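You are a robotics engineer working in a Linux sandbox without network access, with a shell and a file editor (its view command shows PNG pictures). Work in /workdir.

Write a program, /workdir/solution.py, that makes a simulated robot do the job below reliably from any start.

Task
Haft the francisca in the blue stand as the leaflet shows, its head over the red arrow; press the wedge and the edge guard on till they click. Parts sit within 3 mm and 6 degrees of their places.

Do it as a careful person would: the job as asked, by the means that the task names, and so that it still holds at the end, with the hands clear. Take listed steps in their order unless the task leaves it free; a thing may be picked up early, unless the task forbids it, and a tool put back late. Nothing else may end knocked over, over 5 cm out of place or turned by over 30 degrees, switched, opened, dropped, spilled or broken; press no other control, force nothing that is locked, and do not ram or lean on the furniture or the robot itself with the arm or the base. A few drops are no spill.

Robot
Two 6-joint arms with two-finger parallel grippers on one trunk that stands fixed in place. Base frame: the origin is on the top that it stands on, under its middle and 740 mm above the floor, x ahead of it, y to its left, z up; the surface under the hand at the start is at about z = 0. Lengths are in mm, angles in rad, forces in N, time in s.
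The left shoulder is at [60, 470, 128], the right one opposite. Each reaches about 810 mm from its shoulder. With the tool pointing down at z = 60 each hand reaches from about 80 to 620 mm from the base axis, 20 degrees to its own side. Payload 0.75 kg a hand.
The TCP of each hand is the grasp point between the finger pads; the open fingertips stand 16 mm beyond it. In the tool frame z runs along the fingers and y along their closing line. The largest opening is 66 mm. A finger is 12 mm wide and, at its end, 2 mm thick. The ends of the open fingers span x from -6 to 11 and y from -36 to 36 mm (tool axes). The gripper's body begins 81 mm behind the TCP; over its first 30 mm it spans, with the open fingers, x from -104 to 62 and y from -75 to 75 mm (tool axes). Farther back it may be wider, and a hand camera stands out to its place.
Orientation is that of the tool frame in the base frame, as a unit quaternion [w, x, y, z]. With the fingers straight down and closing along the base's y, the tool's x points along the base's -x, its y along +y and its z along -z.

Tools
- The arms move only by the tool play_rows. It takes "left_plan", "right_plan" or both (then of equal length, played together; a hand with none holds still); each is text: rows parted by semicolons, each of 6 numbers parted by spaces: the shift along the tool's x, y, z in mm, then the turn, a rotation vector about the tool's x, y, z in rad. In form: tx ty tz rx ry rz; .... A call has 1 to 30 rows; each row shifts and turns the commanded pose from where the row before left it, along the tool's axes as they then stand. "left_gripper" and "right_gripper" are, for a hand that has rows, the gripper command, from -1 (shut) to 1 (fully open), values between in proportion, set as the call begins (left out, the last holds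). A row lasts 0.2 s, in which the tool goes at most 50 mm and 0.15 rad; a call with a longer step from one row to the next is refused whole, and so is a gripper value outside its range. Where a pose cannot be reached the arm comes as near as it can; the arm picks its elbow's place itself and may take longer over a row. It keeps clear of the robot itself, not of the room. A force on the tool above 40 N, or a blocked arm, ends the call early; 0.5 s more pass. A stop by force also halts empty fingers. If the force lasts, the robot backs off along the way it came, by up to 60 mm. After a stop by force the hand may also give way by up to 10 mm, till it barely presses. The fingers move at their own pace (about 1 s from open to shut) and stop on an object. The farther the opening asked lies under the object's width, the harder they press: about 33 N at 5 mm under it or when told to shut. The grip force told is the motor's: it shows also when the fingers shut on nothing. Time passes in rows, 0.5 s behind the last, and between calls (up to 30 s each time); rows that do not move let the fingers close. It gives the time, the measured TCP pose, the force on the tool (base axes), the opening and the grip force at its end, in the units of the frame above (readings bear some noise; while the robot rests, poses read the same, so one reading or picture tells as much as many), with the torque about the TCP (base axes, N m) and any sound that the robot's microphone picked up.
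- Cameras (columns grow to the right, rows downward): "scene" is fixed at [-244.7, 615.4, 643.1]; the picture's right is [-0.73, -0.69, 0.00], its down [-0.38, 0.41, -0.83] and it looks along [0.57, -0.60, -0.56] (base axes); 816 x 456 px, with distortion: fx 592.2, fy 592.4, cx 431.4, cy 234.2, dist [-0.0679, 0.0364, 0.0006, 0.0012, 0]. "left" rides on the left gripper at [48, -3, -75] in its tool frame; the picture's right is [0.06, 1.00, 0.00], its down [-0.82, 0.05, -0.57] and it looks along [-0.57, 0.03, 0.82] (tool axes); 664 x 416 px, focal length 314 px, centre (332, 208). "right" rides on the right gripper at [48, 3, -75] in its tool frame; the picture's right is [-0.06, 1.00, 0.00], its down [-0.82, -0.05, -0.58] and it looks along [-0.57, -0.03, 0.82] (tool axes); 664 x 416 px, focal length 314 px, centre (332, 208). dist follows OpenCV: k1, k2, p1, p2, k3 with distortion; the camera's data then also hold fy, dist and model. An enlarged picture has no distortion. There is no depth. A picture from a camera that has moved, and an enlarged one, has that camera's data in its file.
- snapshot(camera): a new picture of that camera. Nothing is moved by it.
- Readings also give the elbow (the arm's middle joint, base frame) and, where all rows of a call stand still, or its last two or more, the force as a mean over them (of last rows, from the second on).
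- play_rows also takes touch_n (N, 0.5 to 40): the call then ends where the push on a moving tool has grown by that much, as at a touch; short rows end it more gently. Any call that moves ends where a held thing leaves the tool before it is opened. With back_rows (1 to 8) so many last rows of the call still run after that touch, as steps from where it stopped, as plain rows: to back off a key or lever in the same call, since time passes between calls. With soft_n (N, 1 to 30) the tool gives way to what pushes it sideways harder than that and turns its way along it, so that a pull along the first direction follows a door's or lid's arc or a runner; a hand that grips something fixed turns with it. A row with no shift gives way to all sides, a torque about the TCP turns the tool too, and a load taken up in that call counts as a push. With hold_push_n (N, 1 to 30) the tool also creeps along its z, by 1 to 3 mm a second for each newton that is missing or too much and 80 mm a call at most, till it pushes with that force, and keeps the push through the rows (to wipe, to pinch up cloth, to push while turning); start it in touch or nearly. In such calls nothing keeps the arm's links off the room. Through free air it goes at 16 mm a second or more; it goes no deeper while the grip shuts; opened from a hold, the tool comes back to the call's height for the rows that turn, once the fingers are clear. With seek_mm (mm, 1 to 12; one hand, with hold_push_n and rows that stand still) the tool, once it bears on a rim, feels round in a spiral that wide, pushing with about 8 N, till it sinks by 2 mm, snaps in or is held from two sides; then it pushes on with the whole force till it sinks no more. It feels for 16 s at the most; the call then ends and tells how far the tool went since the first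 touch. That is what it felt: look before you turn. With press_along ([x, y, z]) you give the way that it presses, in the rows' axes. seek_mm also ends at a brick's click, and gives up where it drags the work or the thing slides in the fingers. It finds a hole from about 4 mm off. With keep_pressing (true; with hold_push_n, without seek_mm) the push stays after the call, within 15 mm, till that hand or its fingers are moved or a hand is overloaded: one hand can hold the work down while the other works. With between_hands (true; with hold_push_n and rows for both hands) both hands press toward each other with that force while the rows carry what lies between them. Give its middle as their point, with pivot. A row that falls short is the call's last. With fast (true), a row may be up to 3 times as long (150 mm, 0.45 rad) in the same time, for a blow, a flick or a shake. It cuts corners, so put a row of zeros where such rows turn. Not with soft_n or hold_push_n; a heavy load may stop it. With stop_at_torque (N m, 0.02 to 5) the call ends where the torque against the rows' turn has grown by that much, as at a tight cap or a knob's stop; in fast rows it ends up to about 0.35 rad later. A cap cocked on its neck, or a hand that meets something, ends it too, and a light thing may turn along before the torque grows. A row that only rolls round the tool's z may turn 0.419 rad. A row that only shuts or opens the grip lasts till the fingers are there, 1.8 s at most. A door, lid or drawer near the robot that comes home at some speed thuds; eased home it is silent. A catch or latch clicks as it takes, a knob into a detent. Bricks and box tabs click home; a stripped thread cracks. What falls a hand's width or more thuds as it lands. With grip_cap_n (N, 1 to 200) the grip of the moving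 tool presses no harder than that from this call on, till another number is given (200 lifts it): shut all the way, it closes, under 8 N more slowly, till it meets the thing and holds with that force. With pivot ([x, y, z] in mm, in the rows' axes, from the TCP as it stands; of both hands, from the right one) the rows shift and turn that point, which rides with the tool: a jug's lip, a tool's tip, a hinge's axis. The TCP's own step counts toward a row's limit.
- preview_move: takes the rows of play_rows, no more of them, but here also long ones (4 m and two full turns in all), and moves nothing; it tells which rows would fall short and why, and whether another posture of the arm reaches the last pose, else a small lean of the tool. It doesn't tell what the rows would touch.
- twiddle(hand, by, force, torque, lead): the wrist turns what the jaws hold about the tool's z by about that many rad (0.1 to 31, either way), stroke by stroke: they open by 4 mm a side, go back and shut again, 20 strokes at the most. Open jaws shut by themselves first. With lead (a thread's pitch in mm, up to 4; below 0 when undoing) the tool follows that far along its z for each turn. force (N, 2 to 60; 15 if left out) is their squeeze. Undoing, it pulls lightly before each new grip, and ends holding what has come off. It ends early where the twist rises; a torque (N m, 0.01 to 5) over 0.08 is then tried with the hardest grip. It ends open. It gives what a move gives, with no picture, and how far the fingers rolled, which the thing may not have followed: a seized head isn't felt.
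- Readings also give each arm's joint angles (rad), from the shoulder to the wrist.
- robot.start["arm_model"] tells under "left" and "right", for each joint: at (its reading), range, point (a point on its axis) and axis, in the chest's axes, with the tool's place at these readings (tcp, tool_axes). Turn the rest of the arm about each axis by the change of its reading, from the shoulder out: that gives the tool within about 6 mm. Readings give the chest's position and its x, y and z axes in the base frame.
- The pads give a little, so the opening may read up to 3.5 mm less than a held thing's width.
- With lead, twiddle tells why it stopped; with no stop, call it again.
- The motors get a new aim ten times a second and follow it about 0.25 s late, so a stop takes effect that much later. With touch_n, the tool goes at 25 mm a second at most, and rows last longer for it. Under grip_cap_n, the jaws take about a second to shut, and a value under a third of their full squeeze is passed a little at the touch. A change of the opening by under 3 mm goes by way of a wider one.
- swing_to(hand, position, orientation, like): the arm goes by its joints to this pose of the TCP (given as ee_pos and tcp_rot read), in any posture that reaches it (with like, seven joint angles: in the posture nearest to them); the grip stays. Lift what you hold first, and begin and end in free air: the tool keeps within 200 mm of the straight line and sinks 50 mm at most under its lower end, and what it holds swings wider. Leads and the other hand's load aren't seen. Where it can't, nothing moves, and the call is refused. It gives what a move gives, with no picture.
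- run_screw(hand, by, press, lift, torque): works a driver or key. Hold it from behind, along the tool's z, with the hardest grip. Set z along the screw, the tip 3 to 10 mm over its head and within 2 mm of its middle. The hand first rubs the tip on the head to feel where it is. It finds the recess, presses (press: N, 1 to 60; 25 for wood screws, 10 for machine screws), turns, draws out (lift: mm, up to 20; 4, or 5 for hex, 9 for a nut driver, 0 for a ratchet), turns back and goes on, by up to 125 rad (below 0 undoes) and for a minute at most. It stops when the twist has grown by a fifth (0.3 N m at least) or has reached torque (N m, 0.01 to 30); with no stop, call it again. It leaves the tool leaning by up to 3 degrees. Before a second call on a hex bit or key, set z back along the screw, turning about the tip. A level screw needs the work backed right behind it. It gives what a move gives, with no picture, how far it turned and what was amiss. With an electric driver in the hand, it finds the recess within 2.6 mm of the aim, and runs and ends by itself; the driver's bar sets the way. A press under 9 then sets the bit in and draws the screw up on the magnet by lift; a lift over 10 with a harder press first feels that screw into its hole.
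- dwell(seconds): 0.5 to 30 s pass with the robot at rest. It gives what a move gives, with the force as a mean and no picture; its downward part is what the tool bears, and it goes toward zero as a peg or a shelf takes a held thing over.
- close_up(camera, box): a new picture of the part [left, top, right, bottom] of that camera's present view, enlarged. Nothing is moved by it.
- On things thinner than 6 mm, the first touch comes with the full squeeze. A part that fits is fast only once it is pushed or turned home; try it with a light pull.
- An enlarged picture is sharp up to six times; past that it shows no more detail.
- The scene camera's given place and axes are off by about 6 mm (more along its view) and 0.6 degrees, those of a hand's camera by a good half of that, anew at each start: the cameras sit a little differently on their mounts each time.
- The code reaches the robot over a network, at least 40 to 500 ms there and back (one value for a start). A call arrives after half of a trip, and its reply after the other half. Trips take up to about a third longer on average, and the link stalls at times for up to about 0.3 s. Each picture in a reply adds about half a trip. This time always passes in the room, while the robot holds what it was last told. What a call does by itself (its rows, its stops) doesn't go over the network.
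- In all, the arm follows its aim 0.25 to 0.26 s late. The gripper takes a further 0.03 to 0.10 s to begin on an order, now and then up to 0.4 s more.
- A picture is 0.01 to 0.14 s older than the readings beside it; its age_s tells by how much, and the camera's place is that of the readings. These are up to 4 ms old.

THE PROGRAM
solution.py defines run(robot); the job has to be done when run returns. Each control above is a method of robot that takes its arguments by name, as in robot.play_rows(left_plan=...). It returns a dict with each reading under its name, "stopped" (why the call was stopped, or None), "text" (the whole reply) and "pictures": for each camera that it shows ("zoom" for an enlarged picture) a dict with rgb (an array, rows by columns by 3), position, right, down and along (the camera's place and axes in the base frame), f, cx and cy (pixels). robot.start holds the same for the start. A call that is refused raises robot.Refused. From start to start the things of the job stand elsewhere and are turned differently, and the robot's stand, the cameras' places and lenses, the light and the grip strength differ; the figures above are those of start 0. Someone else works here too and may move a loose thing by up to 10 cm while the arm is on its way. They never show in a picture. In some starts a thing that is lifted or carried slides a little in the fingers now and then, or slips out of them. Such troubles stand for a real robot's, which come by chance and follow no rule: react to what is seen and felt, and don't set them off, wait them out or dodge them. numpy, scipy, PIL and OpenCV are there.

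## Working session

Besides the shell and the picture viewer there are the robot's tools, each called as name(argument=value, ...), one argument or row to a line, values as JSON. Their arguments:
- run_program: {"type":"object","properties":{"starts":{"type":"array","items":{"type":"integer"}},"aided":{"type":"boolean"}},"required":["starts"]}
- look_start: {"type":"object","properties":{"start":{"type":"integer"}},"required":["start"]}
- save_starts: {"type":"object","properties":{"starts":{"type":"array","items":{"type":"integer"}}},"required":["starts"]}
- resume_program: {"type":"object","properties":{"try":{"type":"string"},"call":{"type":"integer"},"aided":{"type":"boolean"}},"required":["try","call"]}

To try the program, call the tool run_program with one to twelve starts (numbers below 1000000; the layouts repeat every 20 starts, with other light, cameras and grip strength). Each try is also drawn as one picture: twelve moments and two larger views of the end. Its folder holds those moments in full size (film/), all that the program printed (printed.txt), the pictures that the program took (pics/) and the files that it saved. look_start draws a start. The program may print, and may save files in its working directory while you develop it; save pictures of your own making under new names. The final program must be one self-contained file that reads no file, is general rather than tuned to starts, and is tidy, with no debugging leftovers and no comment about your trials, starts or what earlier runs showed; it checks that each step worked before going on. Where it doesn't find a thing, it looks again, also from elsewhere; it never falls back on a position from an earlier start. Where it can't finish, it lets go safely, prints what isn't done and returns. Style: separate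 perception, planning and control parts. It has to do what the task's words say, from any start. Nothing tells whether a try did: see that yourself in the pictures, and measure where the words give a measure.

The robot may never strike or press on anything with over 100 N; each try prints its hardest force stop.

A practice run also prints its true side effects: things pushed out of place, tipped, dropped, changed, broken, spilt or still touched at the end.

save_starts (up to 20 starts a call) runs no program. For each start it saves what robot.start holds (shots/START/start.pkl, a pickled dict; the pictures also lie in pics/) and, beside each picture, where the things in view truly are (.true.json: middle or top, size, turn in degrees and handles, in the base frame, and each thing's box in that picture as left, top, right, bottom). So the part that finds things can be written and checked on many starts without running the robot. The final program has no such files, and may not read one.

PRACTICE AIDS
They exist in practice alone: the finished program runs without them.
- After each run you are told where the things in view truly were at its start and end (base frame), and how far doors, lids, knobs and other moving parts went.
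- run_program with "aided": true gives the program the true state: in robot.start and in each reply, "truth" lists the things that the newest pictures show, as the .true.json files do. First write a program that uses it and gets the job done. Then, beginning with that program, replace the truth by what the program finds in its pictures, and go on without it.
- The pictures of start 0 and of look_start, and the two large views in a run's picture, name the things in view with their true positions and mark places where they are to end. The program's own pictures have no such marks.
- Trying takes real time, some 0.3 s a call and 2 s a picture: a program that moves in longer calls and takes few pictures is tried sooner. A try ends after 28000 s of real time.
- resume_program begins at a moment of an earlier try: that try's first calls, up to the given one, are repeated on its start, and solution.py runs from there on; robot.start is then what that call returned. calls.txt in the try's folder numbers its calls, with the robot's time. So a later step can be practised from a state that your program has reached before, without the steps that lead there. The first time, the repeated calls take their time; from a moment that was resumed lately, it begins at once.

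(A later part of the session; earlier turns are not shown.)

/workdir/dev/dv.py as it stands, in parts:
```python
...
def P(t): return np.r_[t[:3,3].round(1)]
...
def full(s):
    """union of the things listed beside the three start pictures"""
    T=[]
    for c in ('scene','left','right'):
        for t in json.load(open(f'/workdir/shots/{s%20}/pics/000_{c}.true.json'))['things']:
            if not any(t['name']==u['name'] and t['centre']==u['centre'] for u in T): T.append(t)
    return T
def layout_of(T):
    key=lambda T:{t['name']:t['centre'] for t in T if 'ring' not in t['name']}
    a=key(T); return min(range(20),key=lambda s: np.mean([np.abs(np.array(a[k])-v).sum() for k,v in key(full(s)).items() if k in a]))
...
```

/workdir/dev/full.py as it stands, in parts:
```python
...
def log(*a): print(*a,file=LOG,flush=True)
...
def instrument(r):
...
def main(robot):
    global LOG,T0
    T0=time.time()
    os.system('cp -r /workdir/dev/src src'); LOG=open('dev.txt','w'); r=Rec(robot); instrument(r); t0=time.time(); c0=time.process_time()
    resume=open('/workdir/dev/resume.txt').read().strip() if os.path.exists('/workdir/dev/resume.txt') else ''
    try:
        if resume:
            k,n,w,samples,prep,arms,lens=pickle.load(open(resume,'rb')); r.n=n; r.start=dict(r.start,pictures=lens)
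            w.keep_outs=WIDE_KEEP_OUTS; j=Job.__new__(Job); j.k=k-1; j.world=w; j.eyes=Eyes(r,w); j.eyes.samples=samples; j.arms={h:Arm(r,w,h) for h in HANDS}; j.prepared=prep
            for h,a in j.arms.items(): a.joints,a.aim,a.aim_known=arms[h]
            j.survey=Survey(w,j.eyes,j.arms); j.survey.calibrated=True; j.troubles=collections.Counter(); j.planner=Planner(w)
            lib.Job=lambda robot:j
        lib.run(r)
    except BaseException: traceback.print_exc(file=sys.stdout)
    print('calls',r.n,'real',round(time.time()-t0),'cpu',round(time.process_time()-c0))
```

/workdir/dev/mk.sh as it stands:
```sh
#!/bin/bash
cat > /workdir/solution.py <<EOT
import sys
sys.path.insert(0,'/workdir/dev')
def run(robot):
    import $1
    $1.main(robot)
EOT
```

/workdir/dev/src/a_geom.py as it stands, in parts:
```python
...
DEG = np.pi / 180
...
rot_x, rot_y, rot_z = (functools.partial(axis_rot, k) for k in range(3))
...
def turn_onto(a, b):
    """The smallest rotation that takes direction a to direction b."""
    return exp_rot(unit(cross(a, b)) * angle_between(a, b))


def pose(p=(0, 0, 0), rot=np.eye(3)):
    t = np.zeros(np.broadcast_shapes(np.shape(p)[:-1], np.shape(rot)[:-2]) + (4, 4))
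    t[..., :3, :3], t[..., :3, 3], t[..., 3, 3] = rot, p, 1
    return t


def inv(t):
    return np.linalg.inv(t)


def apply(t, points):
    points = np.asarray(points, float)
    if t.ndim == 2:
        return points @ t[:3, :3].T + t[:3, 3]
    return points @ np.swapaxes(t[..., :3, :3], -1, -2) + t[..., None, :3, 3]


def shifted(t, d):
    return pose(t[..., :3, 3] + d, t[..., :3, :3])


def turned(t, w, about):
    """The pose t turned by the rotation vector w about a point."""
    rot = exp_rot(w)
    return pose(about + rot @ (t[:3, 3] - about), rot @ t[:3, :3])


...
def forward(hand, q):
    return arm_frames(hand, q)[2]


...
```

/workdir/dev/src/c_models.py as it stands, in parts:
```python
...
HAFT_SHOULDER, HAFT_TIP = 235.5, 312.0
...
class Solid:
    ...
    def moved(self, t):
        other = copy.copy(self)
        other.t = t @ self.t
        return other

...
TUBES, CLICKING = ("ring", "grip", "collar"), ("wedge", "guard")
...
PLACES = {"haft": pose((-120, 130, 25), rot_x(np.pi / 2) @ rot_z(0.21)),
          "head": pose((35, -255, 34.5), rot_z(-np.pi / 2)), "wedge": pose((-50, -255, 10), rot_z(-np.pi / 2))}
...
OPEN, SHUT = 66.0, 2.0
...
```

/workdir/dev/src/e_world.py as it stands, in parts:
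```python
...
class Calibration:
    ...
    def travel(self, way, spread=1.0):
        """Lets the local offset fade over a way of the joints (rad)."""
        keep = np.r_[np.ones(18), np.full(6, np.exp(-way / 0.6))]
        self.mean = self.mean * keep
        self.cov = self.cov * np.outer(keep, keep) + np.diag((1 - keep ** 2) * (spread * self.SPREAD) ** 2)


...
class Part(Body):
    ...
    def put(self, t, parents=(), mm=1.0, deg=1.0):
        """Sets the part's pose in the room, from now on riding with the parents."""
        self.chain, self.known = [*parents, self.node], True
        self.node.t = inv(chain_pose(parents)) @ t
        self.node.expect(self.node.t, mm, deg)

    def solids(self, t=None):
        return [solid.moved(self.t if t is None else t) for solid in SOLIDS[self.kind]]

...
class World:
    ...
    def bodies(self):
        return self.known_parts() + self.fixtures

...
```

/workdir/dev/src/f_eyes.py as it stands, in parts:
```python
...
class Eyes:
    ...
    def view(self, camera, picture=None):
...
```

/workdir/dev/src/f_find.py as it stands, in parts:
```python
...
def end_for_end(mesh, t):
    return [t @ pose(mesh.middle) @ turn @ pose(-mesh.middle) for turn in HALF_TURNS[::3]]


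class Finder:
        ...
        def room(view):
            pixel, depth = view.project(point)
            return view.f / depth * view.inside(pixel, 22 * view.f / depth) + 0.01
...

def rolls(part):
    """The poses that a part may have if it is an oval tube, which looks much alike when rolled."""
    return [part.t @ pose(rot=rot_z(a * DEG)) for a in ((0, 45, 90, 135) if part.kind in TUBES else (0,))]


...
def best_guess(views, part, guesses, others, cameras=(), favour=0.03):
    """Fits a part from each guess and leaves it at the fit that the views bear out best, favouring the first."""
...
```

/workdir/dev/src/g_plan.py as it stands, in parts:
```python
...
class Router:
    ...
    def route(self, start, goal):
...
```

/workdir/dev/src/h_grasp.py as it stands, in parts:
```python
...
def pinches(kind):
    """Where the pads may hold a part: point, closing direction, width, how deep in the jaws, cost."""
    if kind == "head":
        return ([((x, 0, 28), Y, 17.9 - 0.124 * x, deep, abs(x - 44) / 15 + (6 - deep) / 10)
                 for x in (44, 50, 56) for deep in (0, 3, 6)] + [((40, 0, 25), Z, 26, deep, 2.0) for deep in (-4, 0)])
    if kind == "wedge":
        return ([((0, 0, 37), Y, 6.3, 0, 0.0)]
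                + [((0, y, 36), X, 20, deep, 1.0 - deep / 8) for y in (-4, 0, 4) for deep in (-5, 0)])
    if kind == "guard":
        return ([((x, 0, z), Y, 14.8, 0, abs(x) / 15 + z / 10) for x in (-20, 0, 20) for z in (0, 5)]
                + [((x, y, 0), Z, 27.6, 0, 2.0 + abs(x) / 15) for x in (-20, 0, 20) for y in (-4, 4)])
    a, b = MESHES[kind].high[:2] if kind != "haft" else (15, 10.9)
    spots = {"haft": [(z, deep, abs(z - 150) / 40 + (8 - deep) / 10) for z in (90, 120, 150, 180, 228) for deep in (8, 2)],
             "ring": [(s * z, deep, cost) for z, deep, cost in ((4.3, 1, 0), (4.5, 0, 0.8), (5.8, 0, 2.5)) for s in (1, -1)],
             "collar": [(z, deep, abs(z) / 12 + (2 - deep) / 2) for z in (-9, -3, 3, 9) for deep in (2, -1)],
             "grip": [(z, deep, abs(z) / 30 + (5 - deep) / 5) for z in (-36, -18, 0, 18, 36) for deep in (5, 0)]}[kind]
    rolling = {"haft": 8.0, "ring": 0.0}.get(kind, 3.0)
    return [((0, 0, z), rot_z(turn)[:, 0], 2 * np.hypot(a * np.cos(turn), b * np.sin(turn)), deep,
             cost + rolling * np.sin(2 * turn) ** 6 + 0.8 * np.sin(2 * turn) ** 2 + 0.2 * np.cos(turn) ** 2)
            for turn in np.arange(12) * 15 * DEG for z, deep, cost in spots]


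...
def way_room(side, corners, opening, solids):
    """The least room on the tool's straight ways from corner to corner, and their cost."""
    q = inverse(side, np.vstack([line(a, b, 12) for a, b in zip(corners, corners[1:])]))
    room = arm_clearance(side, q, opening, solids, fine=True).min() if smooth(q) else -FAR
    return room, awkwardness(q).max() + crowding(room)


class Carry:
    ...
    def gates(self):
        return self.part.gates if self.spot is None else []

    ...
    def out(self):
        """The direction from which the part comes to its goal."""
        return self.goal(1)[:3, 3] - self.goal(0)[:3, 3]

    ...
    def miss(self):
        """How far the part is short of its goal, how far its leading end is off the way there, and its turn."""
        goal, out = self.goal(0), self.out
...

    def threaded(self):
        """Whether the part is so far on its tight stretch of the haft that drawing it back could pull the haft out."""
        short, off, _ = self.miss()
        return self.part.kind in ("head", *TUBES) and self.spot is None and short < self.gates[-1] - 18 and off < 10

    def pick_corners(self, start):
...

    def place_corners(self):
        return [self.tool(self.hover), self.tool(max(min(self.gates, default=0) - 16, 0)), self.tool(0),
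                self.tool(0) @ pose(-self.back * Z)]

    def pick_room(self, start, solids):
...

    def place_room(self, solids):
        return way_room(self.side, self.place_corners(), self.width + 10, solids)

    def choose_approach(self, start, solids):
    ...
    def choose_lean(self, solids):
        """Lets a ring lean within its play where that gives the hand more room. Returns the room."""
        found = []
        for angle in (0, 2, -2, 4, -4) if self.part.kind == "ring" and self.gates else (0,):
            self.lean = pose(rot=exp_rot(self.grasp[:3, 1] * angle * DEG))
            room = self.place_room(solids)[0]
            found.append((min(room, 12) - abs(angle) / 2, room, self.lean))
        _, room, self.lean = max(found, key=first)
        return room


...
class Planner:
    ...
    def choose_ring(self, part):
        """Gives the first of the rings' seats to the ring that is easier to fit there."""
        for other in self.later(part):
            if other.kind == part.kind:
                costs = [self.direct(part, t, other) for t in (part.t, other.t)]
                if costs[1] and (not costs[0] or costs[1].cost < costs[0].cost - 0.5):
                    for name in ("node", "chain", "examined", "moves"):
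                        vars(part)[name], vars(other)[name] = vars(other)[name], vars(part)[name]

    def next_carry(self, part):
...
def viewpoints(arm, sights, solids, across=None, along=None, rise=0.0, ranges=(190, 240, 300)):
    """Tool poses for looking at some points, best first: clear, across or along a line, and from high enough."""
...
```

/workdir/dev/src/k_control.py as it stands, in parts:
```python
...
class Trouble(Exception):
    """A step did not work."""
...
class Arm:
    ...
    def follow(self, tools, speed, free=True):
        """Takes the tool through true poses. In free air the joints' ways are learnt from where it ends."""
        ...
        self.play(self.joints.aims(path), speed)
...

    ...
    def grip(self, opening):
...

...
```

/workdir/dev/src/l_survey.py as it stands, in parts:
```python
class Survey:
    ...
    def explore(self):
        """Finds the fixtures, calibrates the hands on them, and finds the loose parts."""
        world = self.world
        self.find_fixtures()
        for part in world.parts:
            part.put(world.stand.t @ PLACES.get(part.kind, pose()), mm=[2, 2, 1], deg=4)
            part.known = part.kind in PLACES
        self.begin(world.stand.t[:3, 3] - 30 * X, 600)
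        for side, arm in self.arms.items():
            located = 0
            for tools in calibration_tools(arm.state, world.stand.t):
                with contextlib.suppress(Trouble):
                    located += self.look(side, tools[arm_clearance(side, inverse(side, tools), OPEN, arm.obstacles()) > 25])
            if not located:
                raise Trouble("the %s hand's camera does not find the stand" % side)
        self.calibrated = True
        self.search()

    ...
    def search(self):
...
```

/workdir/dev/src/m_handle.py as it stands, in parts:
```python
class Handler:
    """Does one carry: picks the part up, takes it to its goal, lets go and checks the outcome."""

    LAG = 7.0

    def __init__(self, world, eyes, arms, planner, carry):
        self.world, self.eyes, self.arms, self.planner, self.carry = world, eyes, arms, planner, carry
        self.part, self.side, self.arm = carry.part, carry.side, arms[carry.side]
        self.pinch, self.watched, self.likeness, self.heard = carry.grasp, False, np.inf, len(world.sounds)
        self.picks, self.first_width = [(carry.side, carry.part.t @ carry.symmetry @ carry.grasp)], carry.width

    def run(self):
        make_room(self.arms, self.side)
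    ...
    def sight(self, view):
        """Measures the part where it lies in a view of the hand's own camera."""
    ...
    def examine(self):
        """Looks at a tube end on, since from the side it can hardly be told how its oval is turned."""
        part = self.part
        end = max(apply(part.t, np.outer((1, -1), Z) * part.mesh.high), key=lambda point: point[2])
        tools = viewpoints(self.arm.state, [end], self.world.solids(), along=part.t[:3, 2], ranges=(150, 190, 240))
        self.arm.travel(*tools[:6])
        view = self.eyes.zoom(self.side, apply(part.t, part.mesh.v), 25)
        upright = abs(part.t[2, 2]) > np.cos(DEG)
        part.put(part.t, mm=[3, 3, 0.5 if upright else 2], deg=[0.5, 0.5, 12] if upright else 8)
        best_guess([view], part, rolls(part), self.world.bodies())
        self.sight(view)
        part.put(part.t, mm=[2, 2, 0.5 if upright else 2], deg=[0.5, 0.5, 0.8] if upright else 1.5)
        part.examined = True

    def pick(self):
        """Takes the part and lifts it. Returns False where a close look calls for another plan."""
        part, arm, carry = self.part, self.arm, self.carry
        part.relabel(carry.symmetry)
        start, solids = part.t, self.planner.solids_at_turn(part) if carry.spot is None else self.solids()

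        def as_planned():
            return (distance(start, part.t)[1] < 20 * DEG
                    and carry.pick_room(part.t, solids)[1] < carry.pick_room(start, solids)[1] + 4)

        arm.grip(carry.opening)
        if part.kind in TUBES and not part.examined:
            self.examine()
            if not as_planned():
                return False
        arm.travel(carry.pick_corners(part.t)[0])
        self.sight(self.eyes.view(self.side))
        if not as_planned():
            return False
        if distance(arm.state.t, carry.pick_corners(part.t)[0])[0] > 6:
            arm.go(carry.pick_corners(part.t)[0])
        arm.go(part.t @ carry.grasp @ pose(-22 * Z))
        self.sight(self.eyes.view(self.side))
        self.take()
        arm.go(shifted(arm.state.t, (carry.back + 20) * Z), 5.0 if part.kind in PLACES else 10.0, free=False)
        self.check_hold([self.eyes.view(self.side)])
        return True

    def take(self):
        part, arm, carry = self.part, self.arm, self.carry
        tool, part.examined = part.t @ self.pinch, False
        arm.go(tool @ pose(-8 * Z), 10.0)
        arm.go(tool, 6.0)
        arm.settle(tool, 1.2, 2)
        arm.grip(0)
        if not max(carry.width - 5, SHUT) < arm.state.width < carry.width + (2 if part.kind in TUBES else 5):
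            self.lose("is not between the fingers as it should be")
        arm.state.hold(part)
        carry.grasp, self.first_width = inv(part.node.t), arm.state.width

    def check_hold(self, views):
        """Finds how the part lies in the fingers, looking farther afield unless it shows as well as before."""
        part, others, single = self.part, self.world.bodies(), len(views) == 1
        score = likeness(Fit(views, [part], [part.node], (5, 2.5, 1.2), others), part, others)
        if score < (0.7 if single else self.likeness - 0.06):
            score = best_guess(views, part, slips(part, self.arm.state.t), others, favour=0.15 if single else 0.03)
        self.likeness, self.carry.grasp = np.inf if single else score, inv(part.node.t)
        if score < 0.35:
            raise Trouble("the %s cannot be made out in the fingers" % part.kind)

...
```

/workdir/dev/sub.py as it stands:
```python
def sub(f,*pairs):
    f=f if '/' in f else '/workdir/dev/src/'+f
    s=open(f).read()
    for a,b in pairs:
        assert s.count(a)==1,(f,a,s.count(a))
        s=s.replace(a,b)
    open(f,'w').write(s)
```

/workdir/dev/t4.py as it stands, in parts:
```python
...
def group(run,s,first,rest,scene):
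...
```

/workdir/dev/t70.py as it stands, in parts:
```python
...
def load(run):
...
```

```bash
cd /workdir; sed -n 1,174p dev/src/c_models.py
```

```text
# The fixtures' frame has its origin on the table under the socket; the arrow points along -y.
# The parts' frames have z along the haft and x along the oval's long axis, toward the edge.

HAFT_SHOULDER, HAFT_TIP = 235.5, 312.0
ARROW_SHELL = prism([(0, -101.1), (17, -76.4), (5.9, -76.4), (5.9, -43), (-5.9, -43), (-5.9, -76.4), (-17, -76.4)],
                    8, 8.1, RED)
ARROW = Mesh(ARROW_SHELL)


def stand_mesh():
    bolts = [turned_shell([(7.2, 7.2, 8), (7.2, 7.2, 12.8)], STEEL, place=pose((x, y, 0)), n=6)
             for x in (-37, 37) for y in (-102, 47)]
    socket = turned_shell([(21.3, 25.8, 8), (21.3, 25.8, 15.8), (15.7, 20.3, 15.8), (14.7, 19.2, 8.1)], BLUE, True)
    return Mesh(box(-50, 50, -115, 60, 0, 8, BLUE), socket, ARROW_SHELL, *bolts)


def cradle_mesh():
    blocks = [box(x0, x1, y - 7.5, y + 7.5, z0, z1, WALNUT) for y in (-80, 85)
              for x0, x1, z0, z1 in ((-144, -96, 4, 13), (-144, -139.6, 13, 20.5), (-100.4, -96, 13, 20.5))]
    return Mesh(box(-144, -96, -114.5, 92, 0, 4, WALNUT), *blocks)


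def haft_mesh():
    profile = [(16, 11.4, 0), (18, 13.4, 3.2), (18, 13.4, 68), (15, 10.9, 68), (15, 10.9, 235.5),
               (12.5, 8.5, 235.5), (12.5, 8.5, 306.8), (10.3, 6.3, 312)]
    slot = [slab(-a, a, -b, b, z) for a, b, z in ((12.4, 1.0, 286), (11.9, 2.5, 306.8), (9.1, 2.9, 312))]
    return Mesh(turned_shell(profile, WOOD, n=40), loft(slot, WOOD))


def head_mesh():
    sections = []
    for x, low, high in ((17, 2.9, 34.5), (36, 11.4, 36.3), (55, 15.3, 43.5), (75, 14.3, 55.4),
                         (96, 6.8, 69.8), (116.5, -2.2, 80.2)):
        xs = np.array([116.5, 120.1, 121.4, 120.1, 116.5]) if x > 100 else np.full(5, x)
        zs, half = np.linspace(low, high, 5), 7.9 - 0.062 * (xs - 17)
        sections.append(np.vstack([np.c_[xs, -half, zs], np.c_[xs, half, zs][::-1]]))
    eye = turned_shell([(19.7, 13.7, 0), (19.7, 13.7, 37.6), (14, 9.8, 37.6), (14, 9.8, 0)], STEEL, True)
    return Mesh(eye, box(-23, -17, -7.9, 7.9, 1.8, 36, STEEL), loft(sections, STEEL))


def tube_mesh(a, b, inner_a, inner_b, length, paint, slack=0.2):
    profile = [(a, b, -length / 2), (a, b, length / 2), (inner_a, inner_b, length / 2), (inner_a, inner_b, -length / 2)]
    return Mesh(turned_shell(profile, paint, True, n=36), slack=slack)


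def slab(x0, x1, y0, y1, z):
    return np.array([(x0, y0, z), (x1, y0, z), (x1, y1, z), (x0, y1, z)], float)


def guard_mesh():
    channel = [(44.6, 4.1, 7), (44.6, 4.1, -13.4), (49.2, 7.35, -13.4), (49.2, 7.35, 7), (48, 7.35, 7.3)]
    spine = [(45.8 + 2.2 * np.cos(a), 5.15 + 2.2 * np.cos(a), 11.3 + 2.2 * np.sin(a)) for a in np.arange(5) * np.pi / 8]
    return Mesh(loft([slab(-a, a, -b, b, z) for a, b, z in channel + spine], RED))


def finger_mesh(side, sections):
    return Mesh(loft([slab(x0, x1, side * y0, side * y1, z) for x0, x1, y0, y1, z in sections], BLACK))


FIXTURES = {
    "stand": stand_mesh(),
    "left board": Mesh(box(-70, 80, 140, 340, 0, 10, WALNUT),
                       turned_shell([(8, 11.5, 10), (8, 11.5, 24)], WALNUT, place=pose((45, 290.5, 0)), n=16)),
    "right board": Mesh(box(-90, 80, -405, -215, 0, 10, WALNUT), box(-62, -38, -275, -235, 10, 23.6, WALNUT),
                        turned_shell([(13.8, 18, 10), (13.8, 18, 34.3), (8.5, 12.5, 34.3), (8.5, 12.5, 70)], WALNUT,
                                     place=pose((35, -255, 0)), n=24)),
    "cradle": cradle_mesh(),
}
MESHES = {
    "haft": haft_mesh(),
    "ring": tube_mesh(18.7, 14.7, 16.2, 12.2, 14, BRASS),
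    "grip": tube_mesh(18.85, 14.95, 16.3, 12.4, 90, RUST, 0.4),
    "collar": tube_mesh(16.7, 12.6, 13.6, 9.4, 28, RUST),
    "head": head_mesh(),
    "wedge": Mesh(loft([slab(-10, 10, -0.8, 0.8, 0), slab(-10, 10, -3.5, 3.5, 43)], WALNUT)),
    "guard": guard_mesh(),
}
FINGER_TIPS = [finger_mesh(s, [(-1, 8.8, 0, 1.3, 16), (-16, 19.3, 3.4, 21.7, -34)]) for s in (1, -1)]
FINGER_ROOTS = [finger_mesh(s, [(-16, 20, 2.5, 21, -30), (-22, 29, 2.5, 24, -41), (-26, 32, 2.5, 26, -49),
                                (-26, 30, 2.5, 26, -57), (-20, 23, 2.5, 26, -62), (-20, 23, 2.5, 26, -81)])
                for s in (1, -1)]


class Solid:
    """A box, with its four edges along z rounded, that stands for a thing in tests of clearance."""

    def __init__(self, x0, x1, y0, y1, z0, z1, rounding=0.0, place=pose()):
        self.t = place @ pose(((x0 + x1) / 2, (y0 + y1) / 2, (z0 + z1) / 2))
        self.half, self.rounding = np.abs([x1 - x0, y1 - y0, z1 - z0]) / 2, rounding

    def moved(self, t):
        other = copy.copy(self)
        other.t = t @ self.t
        return other

    def distance(self, points):
        d = np.abs((points - self.t[:3, 3]) @ self.t[:3, :3]) - self.half
        flat = d[:, :2] + self.rounding
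        side = np.hypot(*np.maximum(flat, 0).T) + np.minimum(flat.max(1), 0) - self.rounding
        return np.hypot(np.maximum(side, 0), np.maximum(d[:, 2], 0)) + np.minimum(np.maximum(side, d[:, 2]), 0)

    def surface(self, spacing):
        """Points spread over the solid's faces."""
        grid = np.array(list(itertools.product(*(np.linspace(-h, h, int(2 * h / spacing) + 2) for h in self.half))))
        grid = grid[np.isclose(np.abs(grid), self.half).any(1)]
        core = np.clip(grid[:, :2], self.rounding - self.half[:2], self.half[:2] - self.rounding)
        out = np.linalg.norm(grid[:, :2] - core, axis=1, keepdims=True)
        grid[:, :2] = core + (grid[:, :2] - core) * np.minimum(self.rounding / np.maximum(out, 1e-9), 1)
        return apply(self.t, grid)

    def shell(self):
        a, b, h = self.half
        if self.rounding:
            return turned_shell([(a, b, -h), (a, b, h)], BLACK, place=self.t, n=12)
        return box(-a, a, -b, b, -h, h, BLACK, self.t)


def rod(a, b, z0, z1, place=pose()):
    return Solid(-a, a, -b, b, z0, z1, min(a, b), place)


SOLIDS = {
    "haft": [rod(18, 13.4, 0, 68), rod(15, 10.9, 68, 235.5), rod(12.5, 8.5, 235.5, 312)],
    "ring": [rod(18.7, 14.7, -7, 7)],
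    "grip": [rod(18.5, 14.6, -45, 45)],
    "collar": [rod(16.5, 12.4, -14, 14)],
    "head": [Solid(-23, 19.7, -13.7, 13.7, 0, 37.6, 12), Solid(17, 56, -7, 7, 8, 42), Solid(55, 90, -5, 5, 11, 62),
             Solid(88, 121, -3, 3, -2, 80)],
    "wedge": [Solid(-10, 10, -3.2, 3.2, 0, 43)],
    "guard": [Solid(-49, 49, -7.4, 7.4, -13.7, 13.7)],
}
TUBES, CLICKING = ("ring", "grip", "collar"), ("wedge", "guard")
OVALS = ("haft", *TUBES)
HALF_TURNS = [pose(), pose(rot=rot_z(np.pi)), pose(rot=rot_x(np.pi)), pose(rot=rot_y(np.pi))]
SYMMETRIES = {"haft": HALF_TURNS[:2], "ring": HALF_TURNS, "grip": HALF_TURNS, "collar": HALF_TURNS,
              "head": HALF_TURNS[:1], "wedge": HALF_TURNS[:2], "guard": HALF_TURNS[:2]}
FIXTURE_SOLIDS = [
    Solid(-50, 50, -115, 60, -20, 8), rod(21.3, 25.8, 0, 15.8),
    *(rod(7, 7, 0, 12.8, pose((x, y, 0))) for x in (-37, 37) for y in (-102, 47)),
    Solid(-70, 80, 140, 340, -20, 10), rod(8, 11.5, 0, 24, pose((45, 290.5, 0))),
    Solid(-90, 80, -405, -215, -20, 10), Solid(-62, -38, -275, -235, 0, 23.6),
    rod(13.8, 18, 0, 34.3, pose((35, -255, 0))), rod(8.5, 12.5, 0, 70, pose((35, -255, 0))),
    Solid(-144, -96, -114.5, 92, -20, 4), Solid(-144, -96, -87.5, -72.5, 0, 20.5), Solid(-144, -96, 77.5, 92.5, 0, 20.5),
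]
PLACES = {"haft": pose((-120, 130, 25), rot_x(np.pi / 2) @ rot_z(0.21)),
          "head": pose((35, -255, 34.5), rot_z(-np.pi / 2)), "wedge": pose((-50, -255, 10), rot_z(-np.pi / 2))}

PANEL = pose((0, -96.4, 6.1), rot_x(-0.522))
LEAFLET = Mesh(box(-211, 211, 0, 1, 0, 293.5, PAPER, PANEL))
LEAFLET_SOLIDS = [Solid(-211, 211, 0, 40, -7, 294, place=PANEL), Solid(-211, 211, -60, 97, 0, 60),
                  Solid(-211, 211, 20, 97, 0, 200)]

TABLE = Solid(-900, 1500, -1500, 1500, -400, 0)
WALLS = [Solid(690, 1500, -1500, 1500, 0, 1500), Solid(-900, 1500, -1500, -622, 0, 1500),
         Solid(-900, 1500, 622, 1500, 0, 1500)]
TRUNK = [rod(50, 50, 0, 44), Solid(-36, 36, -36, 36, 44, 100, 15), rod(24, 24, 0, 700, pose((-3, 0, 103), rot_y(-19 * DEG)))]
ARM_BASES = [solid.moved(pose(SHOULDER[hand] * [1, 1, 0])) for hand in HANDS
             for solid in (rod(107, 107, 0, 6), rod(72, 72, 0, 80), Solid(-205, 0, -60, 60, 0, 58))]
WIDE_KEEP_OUTS, TIGHT_KEEP_OUTS = ([rod(radius, radius, 0, 95, pose(SHOULDER[hand] * [1, 1, 0])) for hand in HANDS]
                                   for radius in (118, 103))

UPPER_ARM_SOLIDS = [Solid(-32, 32, -50, 50, -45, 70), Solid(-18, 18, -19, 19, 70, 250), Solid(-22, 75, -38, 38, 250, 322)]
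FOREARM_SOLIDS = [Solid(-22, 22, -38, 38, -20, 70), Solid(-20, 20, -24, 24, 70, 230), Solid(-30, 30, -36, 36, 230, 320)]
GRIPPER_SOLIDS = [Solid(-28, 30, -75, 75, -108, -81), Solid(-32, 32, -32, 32, -200, -108),
                  Solid(-104, -55, -26, 26, -147, -100, 8), Solid(-55, -30, -15, 15, -150, -115),
                  Solid(30, 64, -13, 13, -93, -69)]
LINK_SOLIDS = (UPPER_ARM_SOLIDS, FOREARM_SOLIDS, GRIPPER_SOLIDS)
LINK_MESHES = [Mesh(*(solid.shell() for solid in solids)) for solids in LINK_SOLIDS]
TRUNK_MESH = Mesh(*(solid.shell() for solid in TRUNK + ARM_BASES))
TRUNK_FOOT = Mesh(turned_shell([(50, 50, 0), (50, 50, 43)], STEEL))
OPEN, SHUT = 66.0, 2.0
PAD = np.array([3.5, 0.0, 8.0])
```

```bash
cd /workdir/dev; cp -r src /tmp/src_before_ctx; cat > /tmp/e.py <<'EOF'
from sub import sub
sub('h_grasp.py',
('''        return ([((0, 0, 37), Y, 6.3, 0, 0.0)]''','''        return ([((0, 0, 37), Y, 6.3, 0, 1.5)]'''),
('''        """Whether the part is so far on its tight stretch of the haft that drawing it back could pull the haft out."""
        short, off, _ = self.miss()
        return self.part.kind in ("head", *TUBES) and self.spot is None and short < self.gates[-1] - 18 and off < 10
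''','''        """Whether the part is so far on or in the haft that it stays there, and is better taken anew than drawn back."""
        short, off, _ = self.miss()
        depth, play = (12, 5) if self.part.kind == "wedge" else (18, 10)
        return self.part.kind not in ("haft", "guard") and self.spot is None and short < self.gates[-1] - depth and off < play
'''),
('''    def place_corners(self):
        return [self.tool(self.hover), self.tool(max(min(self.gates, default=0) - 16, 0)), self.tool(0),
                self.tool(0) @ pose(-self.back * Z)]
''','''    def place_corners(self, short):
        return [self.tool(self.hover), self.tool(max(min(self.gates, default=0) - 16, short)), self.tool(short),
                self.tool(short) @ pose(-self.back * Z)]
'''),
('''    def place_room(self, solids):
        return way_room(self.side, self.place_corners(), self.width + 10, solids)
''','''    def place_room(self, solids, short=0.0):
        return way_room(self.side, self.place_corners(short), self.width + 10, solids)
'''),
('''        """Lets a ring lean within its play where that gives the hand more room. Returns the room."""
        found = []
''','''        """Lets a ring lean within its play where that gives the hand more room. Returns the room that must be had."""
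        found, short = [], 8.0 * (self.part.kind == "wedge")
'''),
('''            room = self.place_room(solids)[0]
            found''','''            room = self.place_room(solids, short)[0]
            found'''),
('''                    for name in ("node", "chain", "examined", "moves"):
                        vars(part)[name], vars(other)[name] = vars(other)[name], vars(part)[name]
''','''                    part.trade_places(other)
'''))
sub('e_world.py',
('''    def solids(self, t=None):
        return [solid.moved(self.t if t is None else t)''','''    def trade_places(self, other):
        """Swaps all that is known of where two like parts lie."""
        for name in ("node", "chain", "examined", "moves", "failed_picks"):
            mine, theirs = getattr(self, name), getattr(other, name)
            setattr(self, name, theirs)
            setattr(other, name, mine)

    def solids(self, t=None):
        return [solid.moved(self.t if t is None else t)'''))
sub('l_survey.py',('''            part.known = part.kind in PLACES
''','''            part.known = part.examined = part.kind in PLACES
'''))
sub('f_find.py',
('''def rolls(part):
    """The poses that a part may have if it is an oval tube, which looks much alike when rolled."""
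    return [part.t @ pose(rot=rot_z(a * DEG)) for a in ((0, 45, 90, 135) if part.kind in TUBES else (0,))]
''','''def lookalikes(part):
    """The poses that look much like a part's own from above: a tube's when rolled, the wedge's end for end."""
    if part.kind == "wedge":
        return end_for_end(part.mesh, part.t)
    return [part.t @ pose(rot=rot_z(a * DEG)) for a in (0, 45, 90, 135)]
'''))
sub('m_handle.py',
('''        """Looks at a tube end on, since from the side it can hardly be told how its oval is turned."""
        part = self.part
        end = max(apply(part.t, np.outer((1, -1), Z) * part.mesh.high), key=lambda point: point[2])
        tools = viewpoints(self.arm.state, [end], self.world.solids(), along=part.t[:3, 2], ranges=(150, 190, 240))
''','''        """Looks at a tube's oval or the wedge's taper, since only these tell how such a part is turned."""
        part = self.part
        end = max(apply(part.t, np.outer((part.mesh.high[2], part.mesh.low[2]), Z)), key=lambda point: point[2])
        axis = part.t[:3, 0 if part.kind == "wedge" else 2]
        tools = viewpoints(self.arm.state, [end], self.world.solids(), along=axis, ranges=(150, 190, 240))
'''),
('''best_guess([view], part, rolls(part), self.world.bodies())''','''best_guess([view], part, lookalikes(part), self.world.bodies())'''),
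('''        if part.kind in TUBES and not part.examined:''','''        if part.kind in (*TUBES, "wedge") and not part.examined:'''),
('''        self.sight(self.eyes.view(self.side))
        self.take()
''','''        self.sight(self.eyes.view(self.side))
        if part.kind == "wedge" and abs(part.t[2, 1]) > 0.9:
            self.pinch = inv(part.t) @ shifted(part.t @ self.pinch, -self.THIN_BITE * Z)
        self.take()
'''),
('''    LAG = 7.0
''','''    LAG, THIN_BITE = 7.0, 3.0
'''),
('''        arm.grip(0)
        if not max(carry.width - 5, SHUT)''','''        arm.grip(0)
        if part.kind == "haft" and not carry.gates[:0] and abs(arm.state.width + 1.5 - HAFT_THICKNESS) < 2 < carry.width - HAFT_THICKNESS:
            self.follow_roll()
        if not max(carry.width - 5, SHUT)'''.replace(' and not carry.gates[:0]','')),
('''    def check_hold(self, views):''','''    def follow_roll(self):
        """Takes the haft to have rolled till the pads hold its flat sides, whichever way round suits its goal better."""
        part, carry, tool, found = self.part, self.carry, self.arm.state.t, []
        for closing in (tool[:3, 1], -tool[:3, 1]):
            t = pose(part.t[:3, 3], turn_onto(part.t[:3, 1], closing) @ part.t[:3, :3])
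            carry.grasp, carry.width = inv(t) @ tool, HAFT_THICKNESS
            found.append((carry.place_room(self.solids())[0], t))
        part.put(max(found, key=first)[1])
        self.pinch = inv(part.t) @ tool

    def check_hold(self, views):'''))
sub('c_models.py',('HAFT_SHOULDER, HAFT_TIP = 235.5, 312.0','HAFT_SHOULDER, HAFT_TIP, HAFT_THICKNESS = 235.5, 312.0, 21.8'))
EOF
python /tmp/e.py 2>&1 || (cp /tmp/e.py . && python e.py; rm e.py); grep -n "rolls\|place_corners" src/*.py *.py | head; grep -n "def turn_onto" -A8 src/a_geom.py; cat drops.py | head -50; grep -h "press" ../runs/03[4-8]*/dev.txt | grep snap | cut -c1-100
```

```text
Traceback (most recent call last):
  File "/tmp/e.py", line 1, in <module>
    from sub import sub
ModuleNotFoundError: No module named 'sub'
src/d_fit.py:293:def best_shift(view, bodies, span, rolls=(0.0,), others=(), shrink=2.0):
src/d_fit.py:307:    for roll in rolls:
src/f_eyes.py:62:            rolls = np.arange(-span, span, 1.5 * DEG) if span > 2 * DEG else [0.0]
src/f_eyes.py:63:            shift, roll, _ = best_shift(view, fixtures, view.f * span * 1.1, rolls, self.world.known_parts())
src/h_grasp.py:117:    def place_corners(self, short):
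src/h_grasp.py:125:        return way_room(self.side, self.place_corners(short), self.width + 10, solids)
src/i_search.py:9:    ghosts = [solid for tool in [*line(carry.tool(carry.hover), carry.tool(0), 60), carry.place_corners()[-1]]
t31.py:11:                pc=way_cost(side,place_corners(way@sy,tools[k]),widths[k]+10,S)
xp.py:38:        for t in place_corners(c.way,c.grasp):
63:def turn_onto(a, b):
64-    """The smallest rotation that takes direction a to direction b."""
65-    return exp_rot(unit(cross(a, b)) * angle_between(a, b))
66-
67-
68-def pose(p=(0, 0, 0), rot=np.eye(3)):
69-    t = np.zeros(np.broadcast_shapes(np.shape(p)[:-1], np.shape(rot)[:-2]) + (4, 4))
70-    t[..., :3, :3], t[..., :3, 3], t[..., 3, 3] = rot, p, 1
71-    return t
"""dev: lets haft, head and wedge fall, then gathers views for work on the finder"""
from dv import *
import lib,traceback,full as F
def main(robot):
    F.LOG=open('dev.txt','w'); r=Rec(robot); F.instrument(r); F.T0=time.time()
    rng=np.random.default_rng(int(abs(robot.start['pictures']['scene']['position'][0])*100))
    try:
        j=Job(r); w=j.world; j.survey.explore(); at={}
        for a in j.arms.values(): a.park()
        before=j.eyes.view('scene').freeze(w.scene)
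        for kind in ('wedge','head','haft'):
            p=part(w,kind)
            try:
                c=j.planner.direct(p); h=Handler(w,j.eyes,j.arms,j.planner,c); make_room(j.arms,c.side)
                if not h.pick(): print('no pick',kind); continue
                q=h.arm.route(c.tool(c.hover)); n=int(len(q)*rng.uniform(0,0.6))
                if n>1: h.arm.follow(forward(c.side,q[1:n+1]),22.)
                at[kind]=p.t; h.arm.grip(OPEN); h.arm.state.let_go(); p.known=False
                h.arm.go(h.arm.state.t@pose(-50*Z),12.); print('dropped',kind,P(apply(at[kind],p.mesh.middle)[None].repeat(4,0).T.repeat(2,1)[:, :4] if 0 else at[kind]))
                w.unknown=[UNSEEN_THINGS]; h.arm.go(raised_tool(h.arm.state),30.); w.unknown=[]
            except Exception: traceback.print_exc(file=sys.stdout)
        s=j.survey; w.unknown=[UNSEEN_THINGS]
        for a in j.arms.values(): a.park()
        s.begin(w.stand.t[:3,3],900); T=list(r.last.get('truth',[])); views=[('scene',s.finder.wide[0])]; s.finder.sightings=lambda:[]
        for kind,t in at.items():
            s.coverage=Coverage(w,apply(t,MESHES[kind].middle)*[1,1,0],220); s.coverage.mark(views[0][1],w.fixtures) if 0 else None
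            for k in range(3):
                n=len(s.finder.wide)
                try: s.look(*s.next_look(None))
                except Trouble: continue
                T+=r.last.get('truth',[])
                if len(s.finder.wide)>n: views.append((kind,s.finder.wide[-1]))
        for _,v in views+[(0,before)]: del v.smooth; vars(v).pop('paints',0)
        pickle.dump((w,views,before,at,T),open('drops.pkl','wb'))
    except BaseException: traceback.print_exc(file=sys.stdout)
  press 2 short -0.5 off 0.9 turn 0.7 [0.1 3.8 7.6] ['snap']
  press 3 short -7.2 off 2.5 turn 0.4 [-5.5 -7.2  0.1] ['snap', 'snap']
  press 2 short 0.0 off 1.4 turn 0.8 [ 2.  11.1  9.2] ['snap']
  press 3 short -7.4 off 2.9 turn 0.5 [-4.4 -7.5  2.2] ['snap', 'snap']
  press 3 short -0.8 off 2.8 turn 1.3 [1.4 1.2 8.1] ['snap']
  press 3 short -6.4 off 3.6 turn 0.5 [-7.5 -8.4  0.3] ['snap', 'snap']
  press 2 short -0.3 off 2.7 turn 1.0 [0.1 5.1 8.5] ['snap']
  press 3 short -7.6 off 3.2 turn 0.5 [-4.8 -9.4  1.1] ['snap', 'snap']
  press 2 short 0.1 off 1.1 turn 0.8 [ 0.4 -5.   3.5] ['snap']
  press 2 short -4.2 off 1.4 turn 0.2 [-3.6 -7.8  2.2] ['snap', 'snap']
```

```bash
cd /workdir; grep -h "TROUBLE" runs/0[23]*/dev.txt | sed -e 's/ call [0-9]*//' | sort | uniq -c | sort -rn | head -40; grep -l "left the\|slip" runs/*/dev.txt; cat dev/src/i_search.py | head -5
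```

```text
     14   !! TROUBLE the right arm finds no clear way
      7   !! TROUBLE the left arm finds no clear way
      7   !! TROUBLE the head has slipped out of the fingers
      6   !! TROUBLE the ring has slipped out of the fingers
      5   !! TROUBLE the ring is not where it was thought to be
      4   !! TROUBLE the wedge is not where it was thought to be
      4   !! TROUBLE the stand or the leaflet is not to be seen
      4   !! TROUBLE the left arm was stopped: out of reach
      4   !! TROUBLE the haft is not where it was thought to be
      4   !! TROUBLE no hand can take the ring from where it lies
      4   !! TROUBLE no hand can take the grip from where it lies
      2   !! TROUBLE there is no spot for the guard
      2   !! TROUBLE the ring is not where it was seen
      2   !! TROUBLE the right arm was stopped: out of reach
      2   !! TROUBLE the left arm was stopped: stopped in row 10 (left hand): the held thing left the tool; the commanded pose is now the measured one
      2   !! TROUBLE the guard is not where it was thought to be
      2   !! TROUBLE the grip is not where it was thought to be
      2   !! TROUBLE the collar has slipped out of the fingers
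      2   !! TROUBLE no hand can take the haft from where it lies
      1   !! TROUBLE the wedge does not lie in the fingers as it should
      1   !! TROUBLE the ring cannot be brought in line
      1   !! TROUBLE the right arm was stopped: stopped in row 30 (right hand): the held thing left the tool; the commanded pose is now the measured one
      1   !! TROUBLE the right arm was stopped: stopped in row 3 (right hand): the force on the tool passed its limit at 40 N (the readings are from after the stop); the commanded pose is now the measured one
      1   !! TROUBLE the right arm was stopped: stopped in row 14 (right hand): the held thing left the tool; the commanded pose is now the measured one
      1   !! TROUBLE the left arm was stopped: stopped in row 9 (left hand): the held thing left the tool; the commanded pose is now the measured one
      1   !! TROUBLE the head is not where it was seen
      1   !! TROUBLE the haft is not between the fingers as it should be
      1   !! TROUBLE the haft does not lie in the fingers as it should
      1   !! TROUBLE the guard is not to be seen in its place
      1   !! TROUBLE the guard has slipped out of the fingers
      1   !! TROUBLE the grip catches on its way in
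      1   !! TROUBLE the grip cannot be brought in line
      1   !! TROUBLE the collar is not where it was thought to be
      1   !! TROUBLE no hand can take the wedge from where it lies
runs/028_start17/dev.txt
runs/032_start46/dev.txt
runs/033_start53/dev.txt
runs/036_start48/dev.txt
runs/039_start78/dev.txt


UNSEEN_THINGS, UNSEEN_LEAFLET = Solid(-100, 700, -600, 600, 0, 105), Solid(290, 700, -600, 600, 0, 275)
```

```bash
cd /workdir/dev; python - <<'EOF'
from sub import sub
sub('h_grasp.py',('def place_corners(self, short):','def place_corners(self, short=0.0):'),)
sub('/workdir/dev/full.py',('''def main(robot):
''','''def forced_drops():
    import re
    m=re.search(r'start(\\d+)',os.getcwd()); plan=json.load(open('/workdir/dev/drop.json')) if os.path.exists('/workdir/dev/drop.json') else {}
    todo=list(plan.get(m.group(1) if m else '',[])); log('cwd',os.getcwd(),'drops',todo); travel=Arm.travel
    def tv(a,*goals):
        held=a.state.held
        hit=[d for d in todo if held and d[0]==held.kind]
        if not hit: return travel(a,*goals)
        todo.remove(hit[0]); q=a.route(goals[0]); n=int(len(q)*hit[0][1])
        if n>1: a.follow(forward(a.side,q[1:n+1]),22.)
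        log('  FORCED DROP',held.kind,P(held.t)); a.grip(a.state.width+14); a.robot.dwell(seconds=0.5); a.grip(0)
        raise Trouble('the %s was let fall'%held.kind)
    Arm.travel=tv
def main(robot):
'''),
("instrument(r); t0=","instrument(r); forced_drops(); t0="))
EOF
./mk.sh full; ls -la ../runs/039_start71 | head -20; grep -h "cwd" ../runs/*/dev.txt | head -2; head -5 ../runs/039_start71/printed.txt; python -c "
from dv import *
print('ok')"; python t30.py 12 2>&1 | tail -12
```

```text
total 31288
drwxr-xr-x  4 agent agent     4096 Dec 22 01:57 .
drwxr-xr-x 73 agent agent     4096 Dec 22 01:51 ..
-rw-r--r--  1 agent agent     2249 Jan  1  1970 calls.txt
-rw-r--r--  1 agent agent     3617 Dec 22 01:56 dev.txt
-rw-r--r--  1 agent agent 10859611 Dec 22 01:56 drops.pkl
drwxr-xr-x  2 agent agent     4096 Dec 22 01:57 film
-rw-r--r--  1 agent agent  1672181 Jan  1  1970 film.png
-rw-r--r--  1 agent agent 18939929 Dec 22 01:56 log.pkl
-rw-r--r--  1 agent agent    54051 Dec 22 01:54 o001_wedge.jpg
-rw-r--r--  1 agent agent    52915 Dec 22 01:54 o002_wedge.jpg
-rw-r--r--  1 agent agent    55401 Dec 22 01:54 o003_hold.jpg
-rw-r--r--  1 agent agent    56027 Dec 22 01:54 o004_head.jpg
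-rw-r--r--  1 agent agent    56514 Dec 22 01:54 o005_head.jpg
-rw-r--r--  1 agent agent    54542 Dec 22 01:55 o006_hold.jpg
-rw-r--r--  1 agent agent    61404 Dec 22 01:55 o007_haft.jpg
-rw-r--r--  1 agent agent    58577 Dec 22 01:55 o008_haft.jpg
-rw-r--r--  1 agent agent    54600 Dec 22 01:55 o009_hold.jpg
drwxr-xr-x  2 agent agent     4096 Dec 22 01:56 pics
-rw-r--r--  1 agent agent      865 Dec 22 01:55 printed.txt
dropped wedge [320.6 -18.1 211.1]
dropped head [ 374.2 -103.3  164. ]
dropped haft [195.4 206.8  99.1]
Traceback (most recent call last):
  File "/workdir/dev/drops.py", line 20, in main
ok
12 19 |; ring l 4.6
```

```bash
cd /workdir/dev; python - <<'EOF'
from sub import sub
sub('/workdir/dev/full.py',('''def forced_drops():
    import re
    m=re.search(r'start(\\d+)',os.getcwd()); plan''','''def forced_drops(r):
    lay=layout_of(r.start['truth']) if r.start.get('truth') else -1; plan'''),
("plan.get(m.group(1) if m else '',[])","plan.get(str(lay),[])"),("'drops',todo","'layout',lay,'drops',todo"),("forced_drops();","forced_drops(r);"))
EOF
cat > drop.json <<'EOF'
{"11": [["haft",0.1],["wedge",0.1]], "14": [["head",0.15],["wedge",0.4]]}
EOF
```

```text
(no output)
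```

run_program(
  starts=[91,94],
  aided=true,
)

```text
start 91: the program ran to its end; ended at 584 s after 212 calls; force stops 0; side effects: none; picture: runs/040_start91/film.png
truly, at the start (base frame, mm): short hickory haft middle [195.0, 54.0, 25.0], turned 0.0 degrees; brass grip ring middle [382.0, 276.0, 17.0], turned 21.0 degrees; leather grip middle [229.0, 102.0, 36.0], turned 83.0 degrees; brass grip ring middle [481.0, 66.0, 7.0], turned 80.0 degrees; copper collar middle [399.0, -66.0, 14.0], turned 162.0 degrees; blunt francisca head middle [350.0, -224.0, 73.0], turned 91.0 degrees; walnut wedge middle [265.0, -175.0, 32.0], turned -90.0 degrees; red leather edge guard middle [89.0, 1.0, 14.0], turned -106.0 degrees; leaflet middle [564.0, 340.0, 133.0], turned -90.0 degrees
truly, at the end (base frame, mm): short hickory haft middle [243.0, 68.0, 15.0], turned -174.0 degrees; leather grip middle [41.0, 161.0, 45.0], turned -180.0 degrees; brass grip ring middle [479.0, -362.0, 7.0], turned -91.0 degrees; copper collar middle [401.0, -420.0, 14.0], turned -3.0 degrees; blunt francisca head middle [350.0, -224.0, 73.0], turned 91.0 degrees; walnut wedge middle [265.0, -175.0, 32.0], turned -90.0 degrees; red leather edge guard middle [89.0, 1.0, 14.0], turned -106.0 degrees; leaflet middle [564.0, 340.0, 133.0], turned -90.0 degrees
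Trouble: the haft was let fall
Trouble: no hand can take the haft from where it lies
Trouble: no hand can take the haft from where it lies
Trouble: no hand can take the haft from where it lies
Trouble: no hand can take the haft from where it lies
Not done: haft, ring, grip, ring, collar, head, wedge, guard
calls 212 real 854 cpu 253

start 94: the program ran to its end; ended at 946 s after 475 calls; force stops 0; side effects: none; picture: runs/040_start94/film.png
truly, at the start (base frame, mm): short hickory haft middle [245.0, -46.0, 25.0], turned 0.0 degrees; brass grip ring middle [191.0, 198.0, 7.0], turned -63.0 degrees; leather grip middle [474.0, 0.0, 45.0], turned -58.0 degrees; brass grip ring middle [358.0, 381.0, 7.0], turned -45.0 degrees; blunt francisca head middle [400.0, -324.0, 73.0], turned 91.0 degrees; walnut wedge middle [314.0, -275.0, 32.0], turned -90.0 degrees; red leather edge guard middle [374.0, -192.0, 14.0], turned 174.0 degrees; leaflet middle [597.0, 252.0, 133.0], turned -88.0 degrees
truly, at the end (base frame, mm): short hickory haft middle [364.0, -22.0, 112.0], turned 90.0 degrees; brass grip ring middle [364.0, -22.0, 135.0], turned -89.0 degrees; leather grip middle [364.0, -22.0, 83.0], turned -90.0 degrees; brass grip ring middle [365.0, -21.0, 31.0], turned -87.0 degrees; copper collar middle [364.0, -23.0, 205.0], turned -90.0 degrees; blunt francisca head middle [364.0, -74.0, 257.0], turned 89.0 degrees; walnut wedge middle [363.0, -25.0, 265.0], turned 90.0 degrees; red leather edge guard middle [365.0, -141.0, 254.0], turned -90.0 degrees
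Trouble: the head was let fall
Trouble: the head is not where it was thought to be
Trouble: the wedge was let fall
The francisca is hafted.
calls 475 real 1257 cpu 213
```

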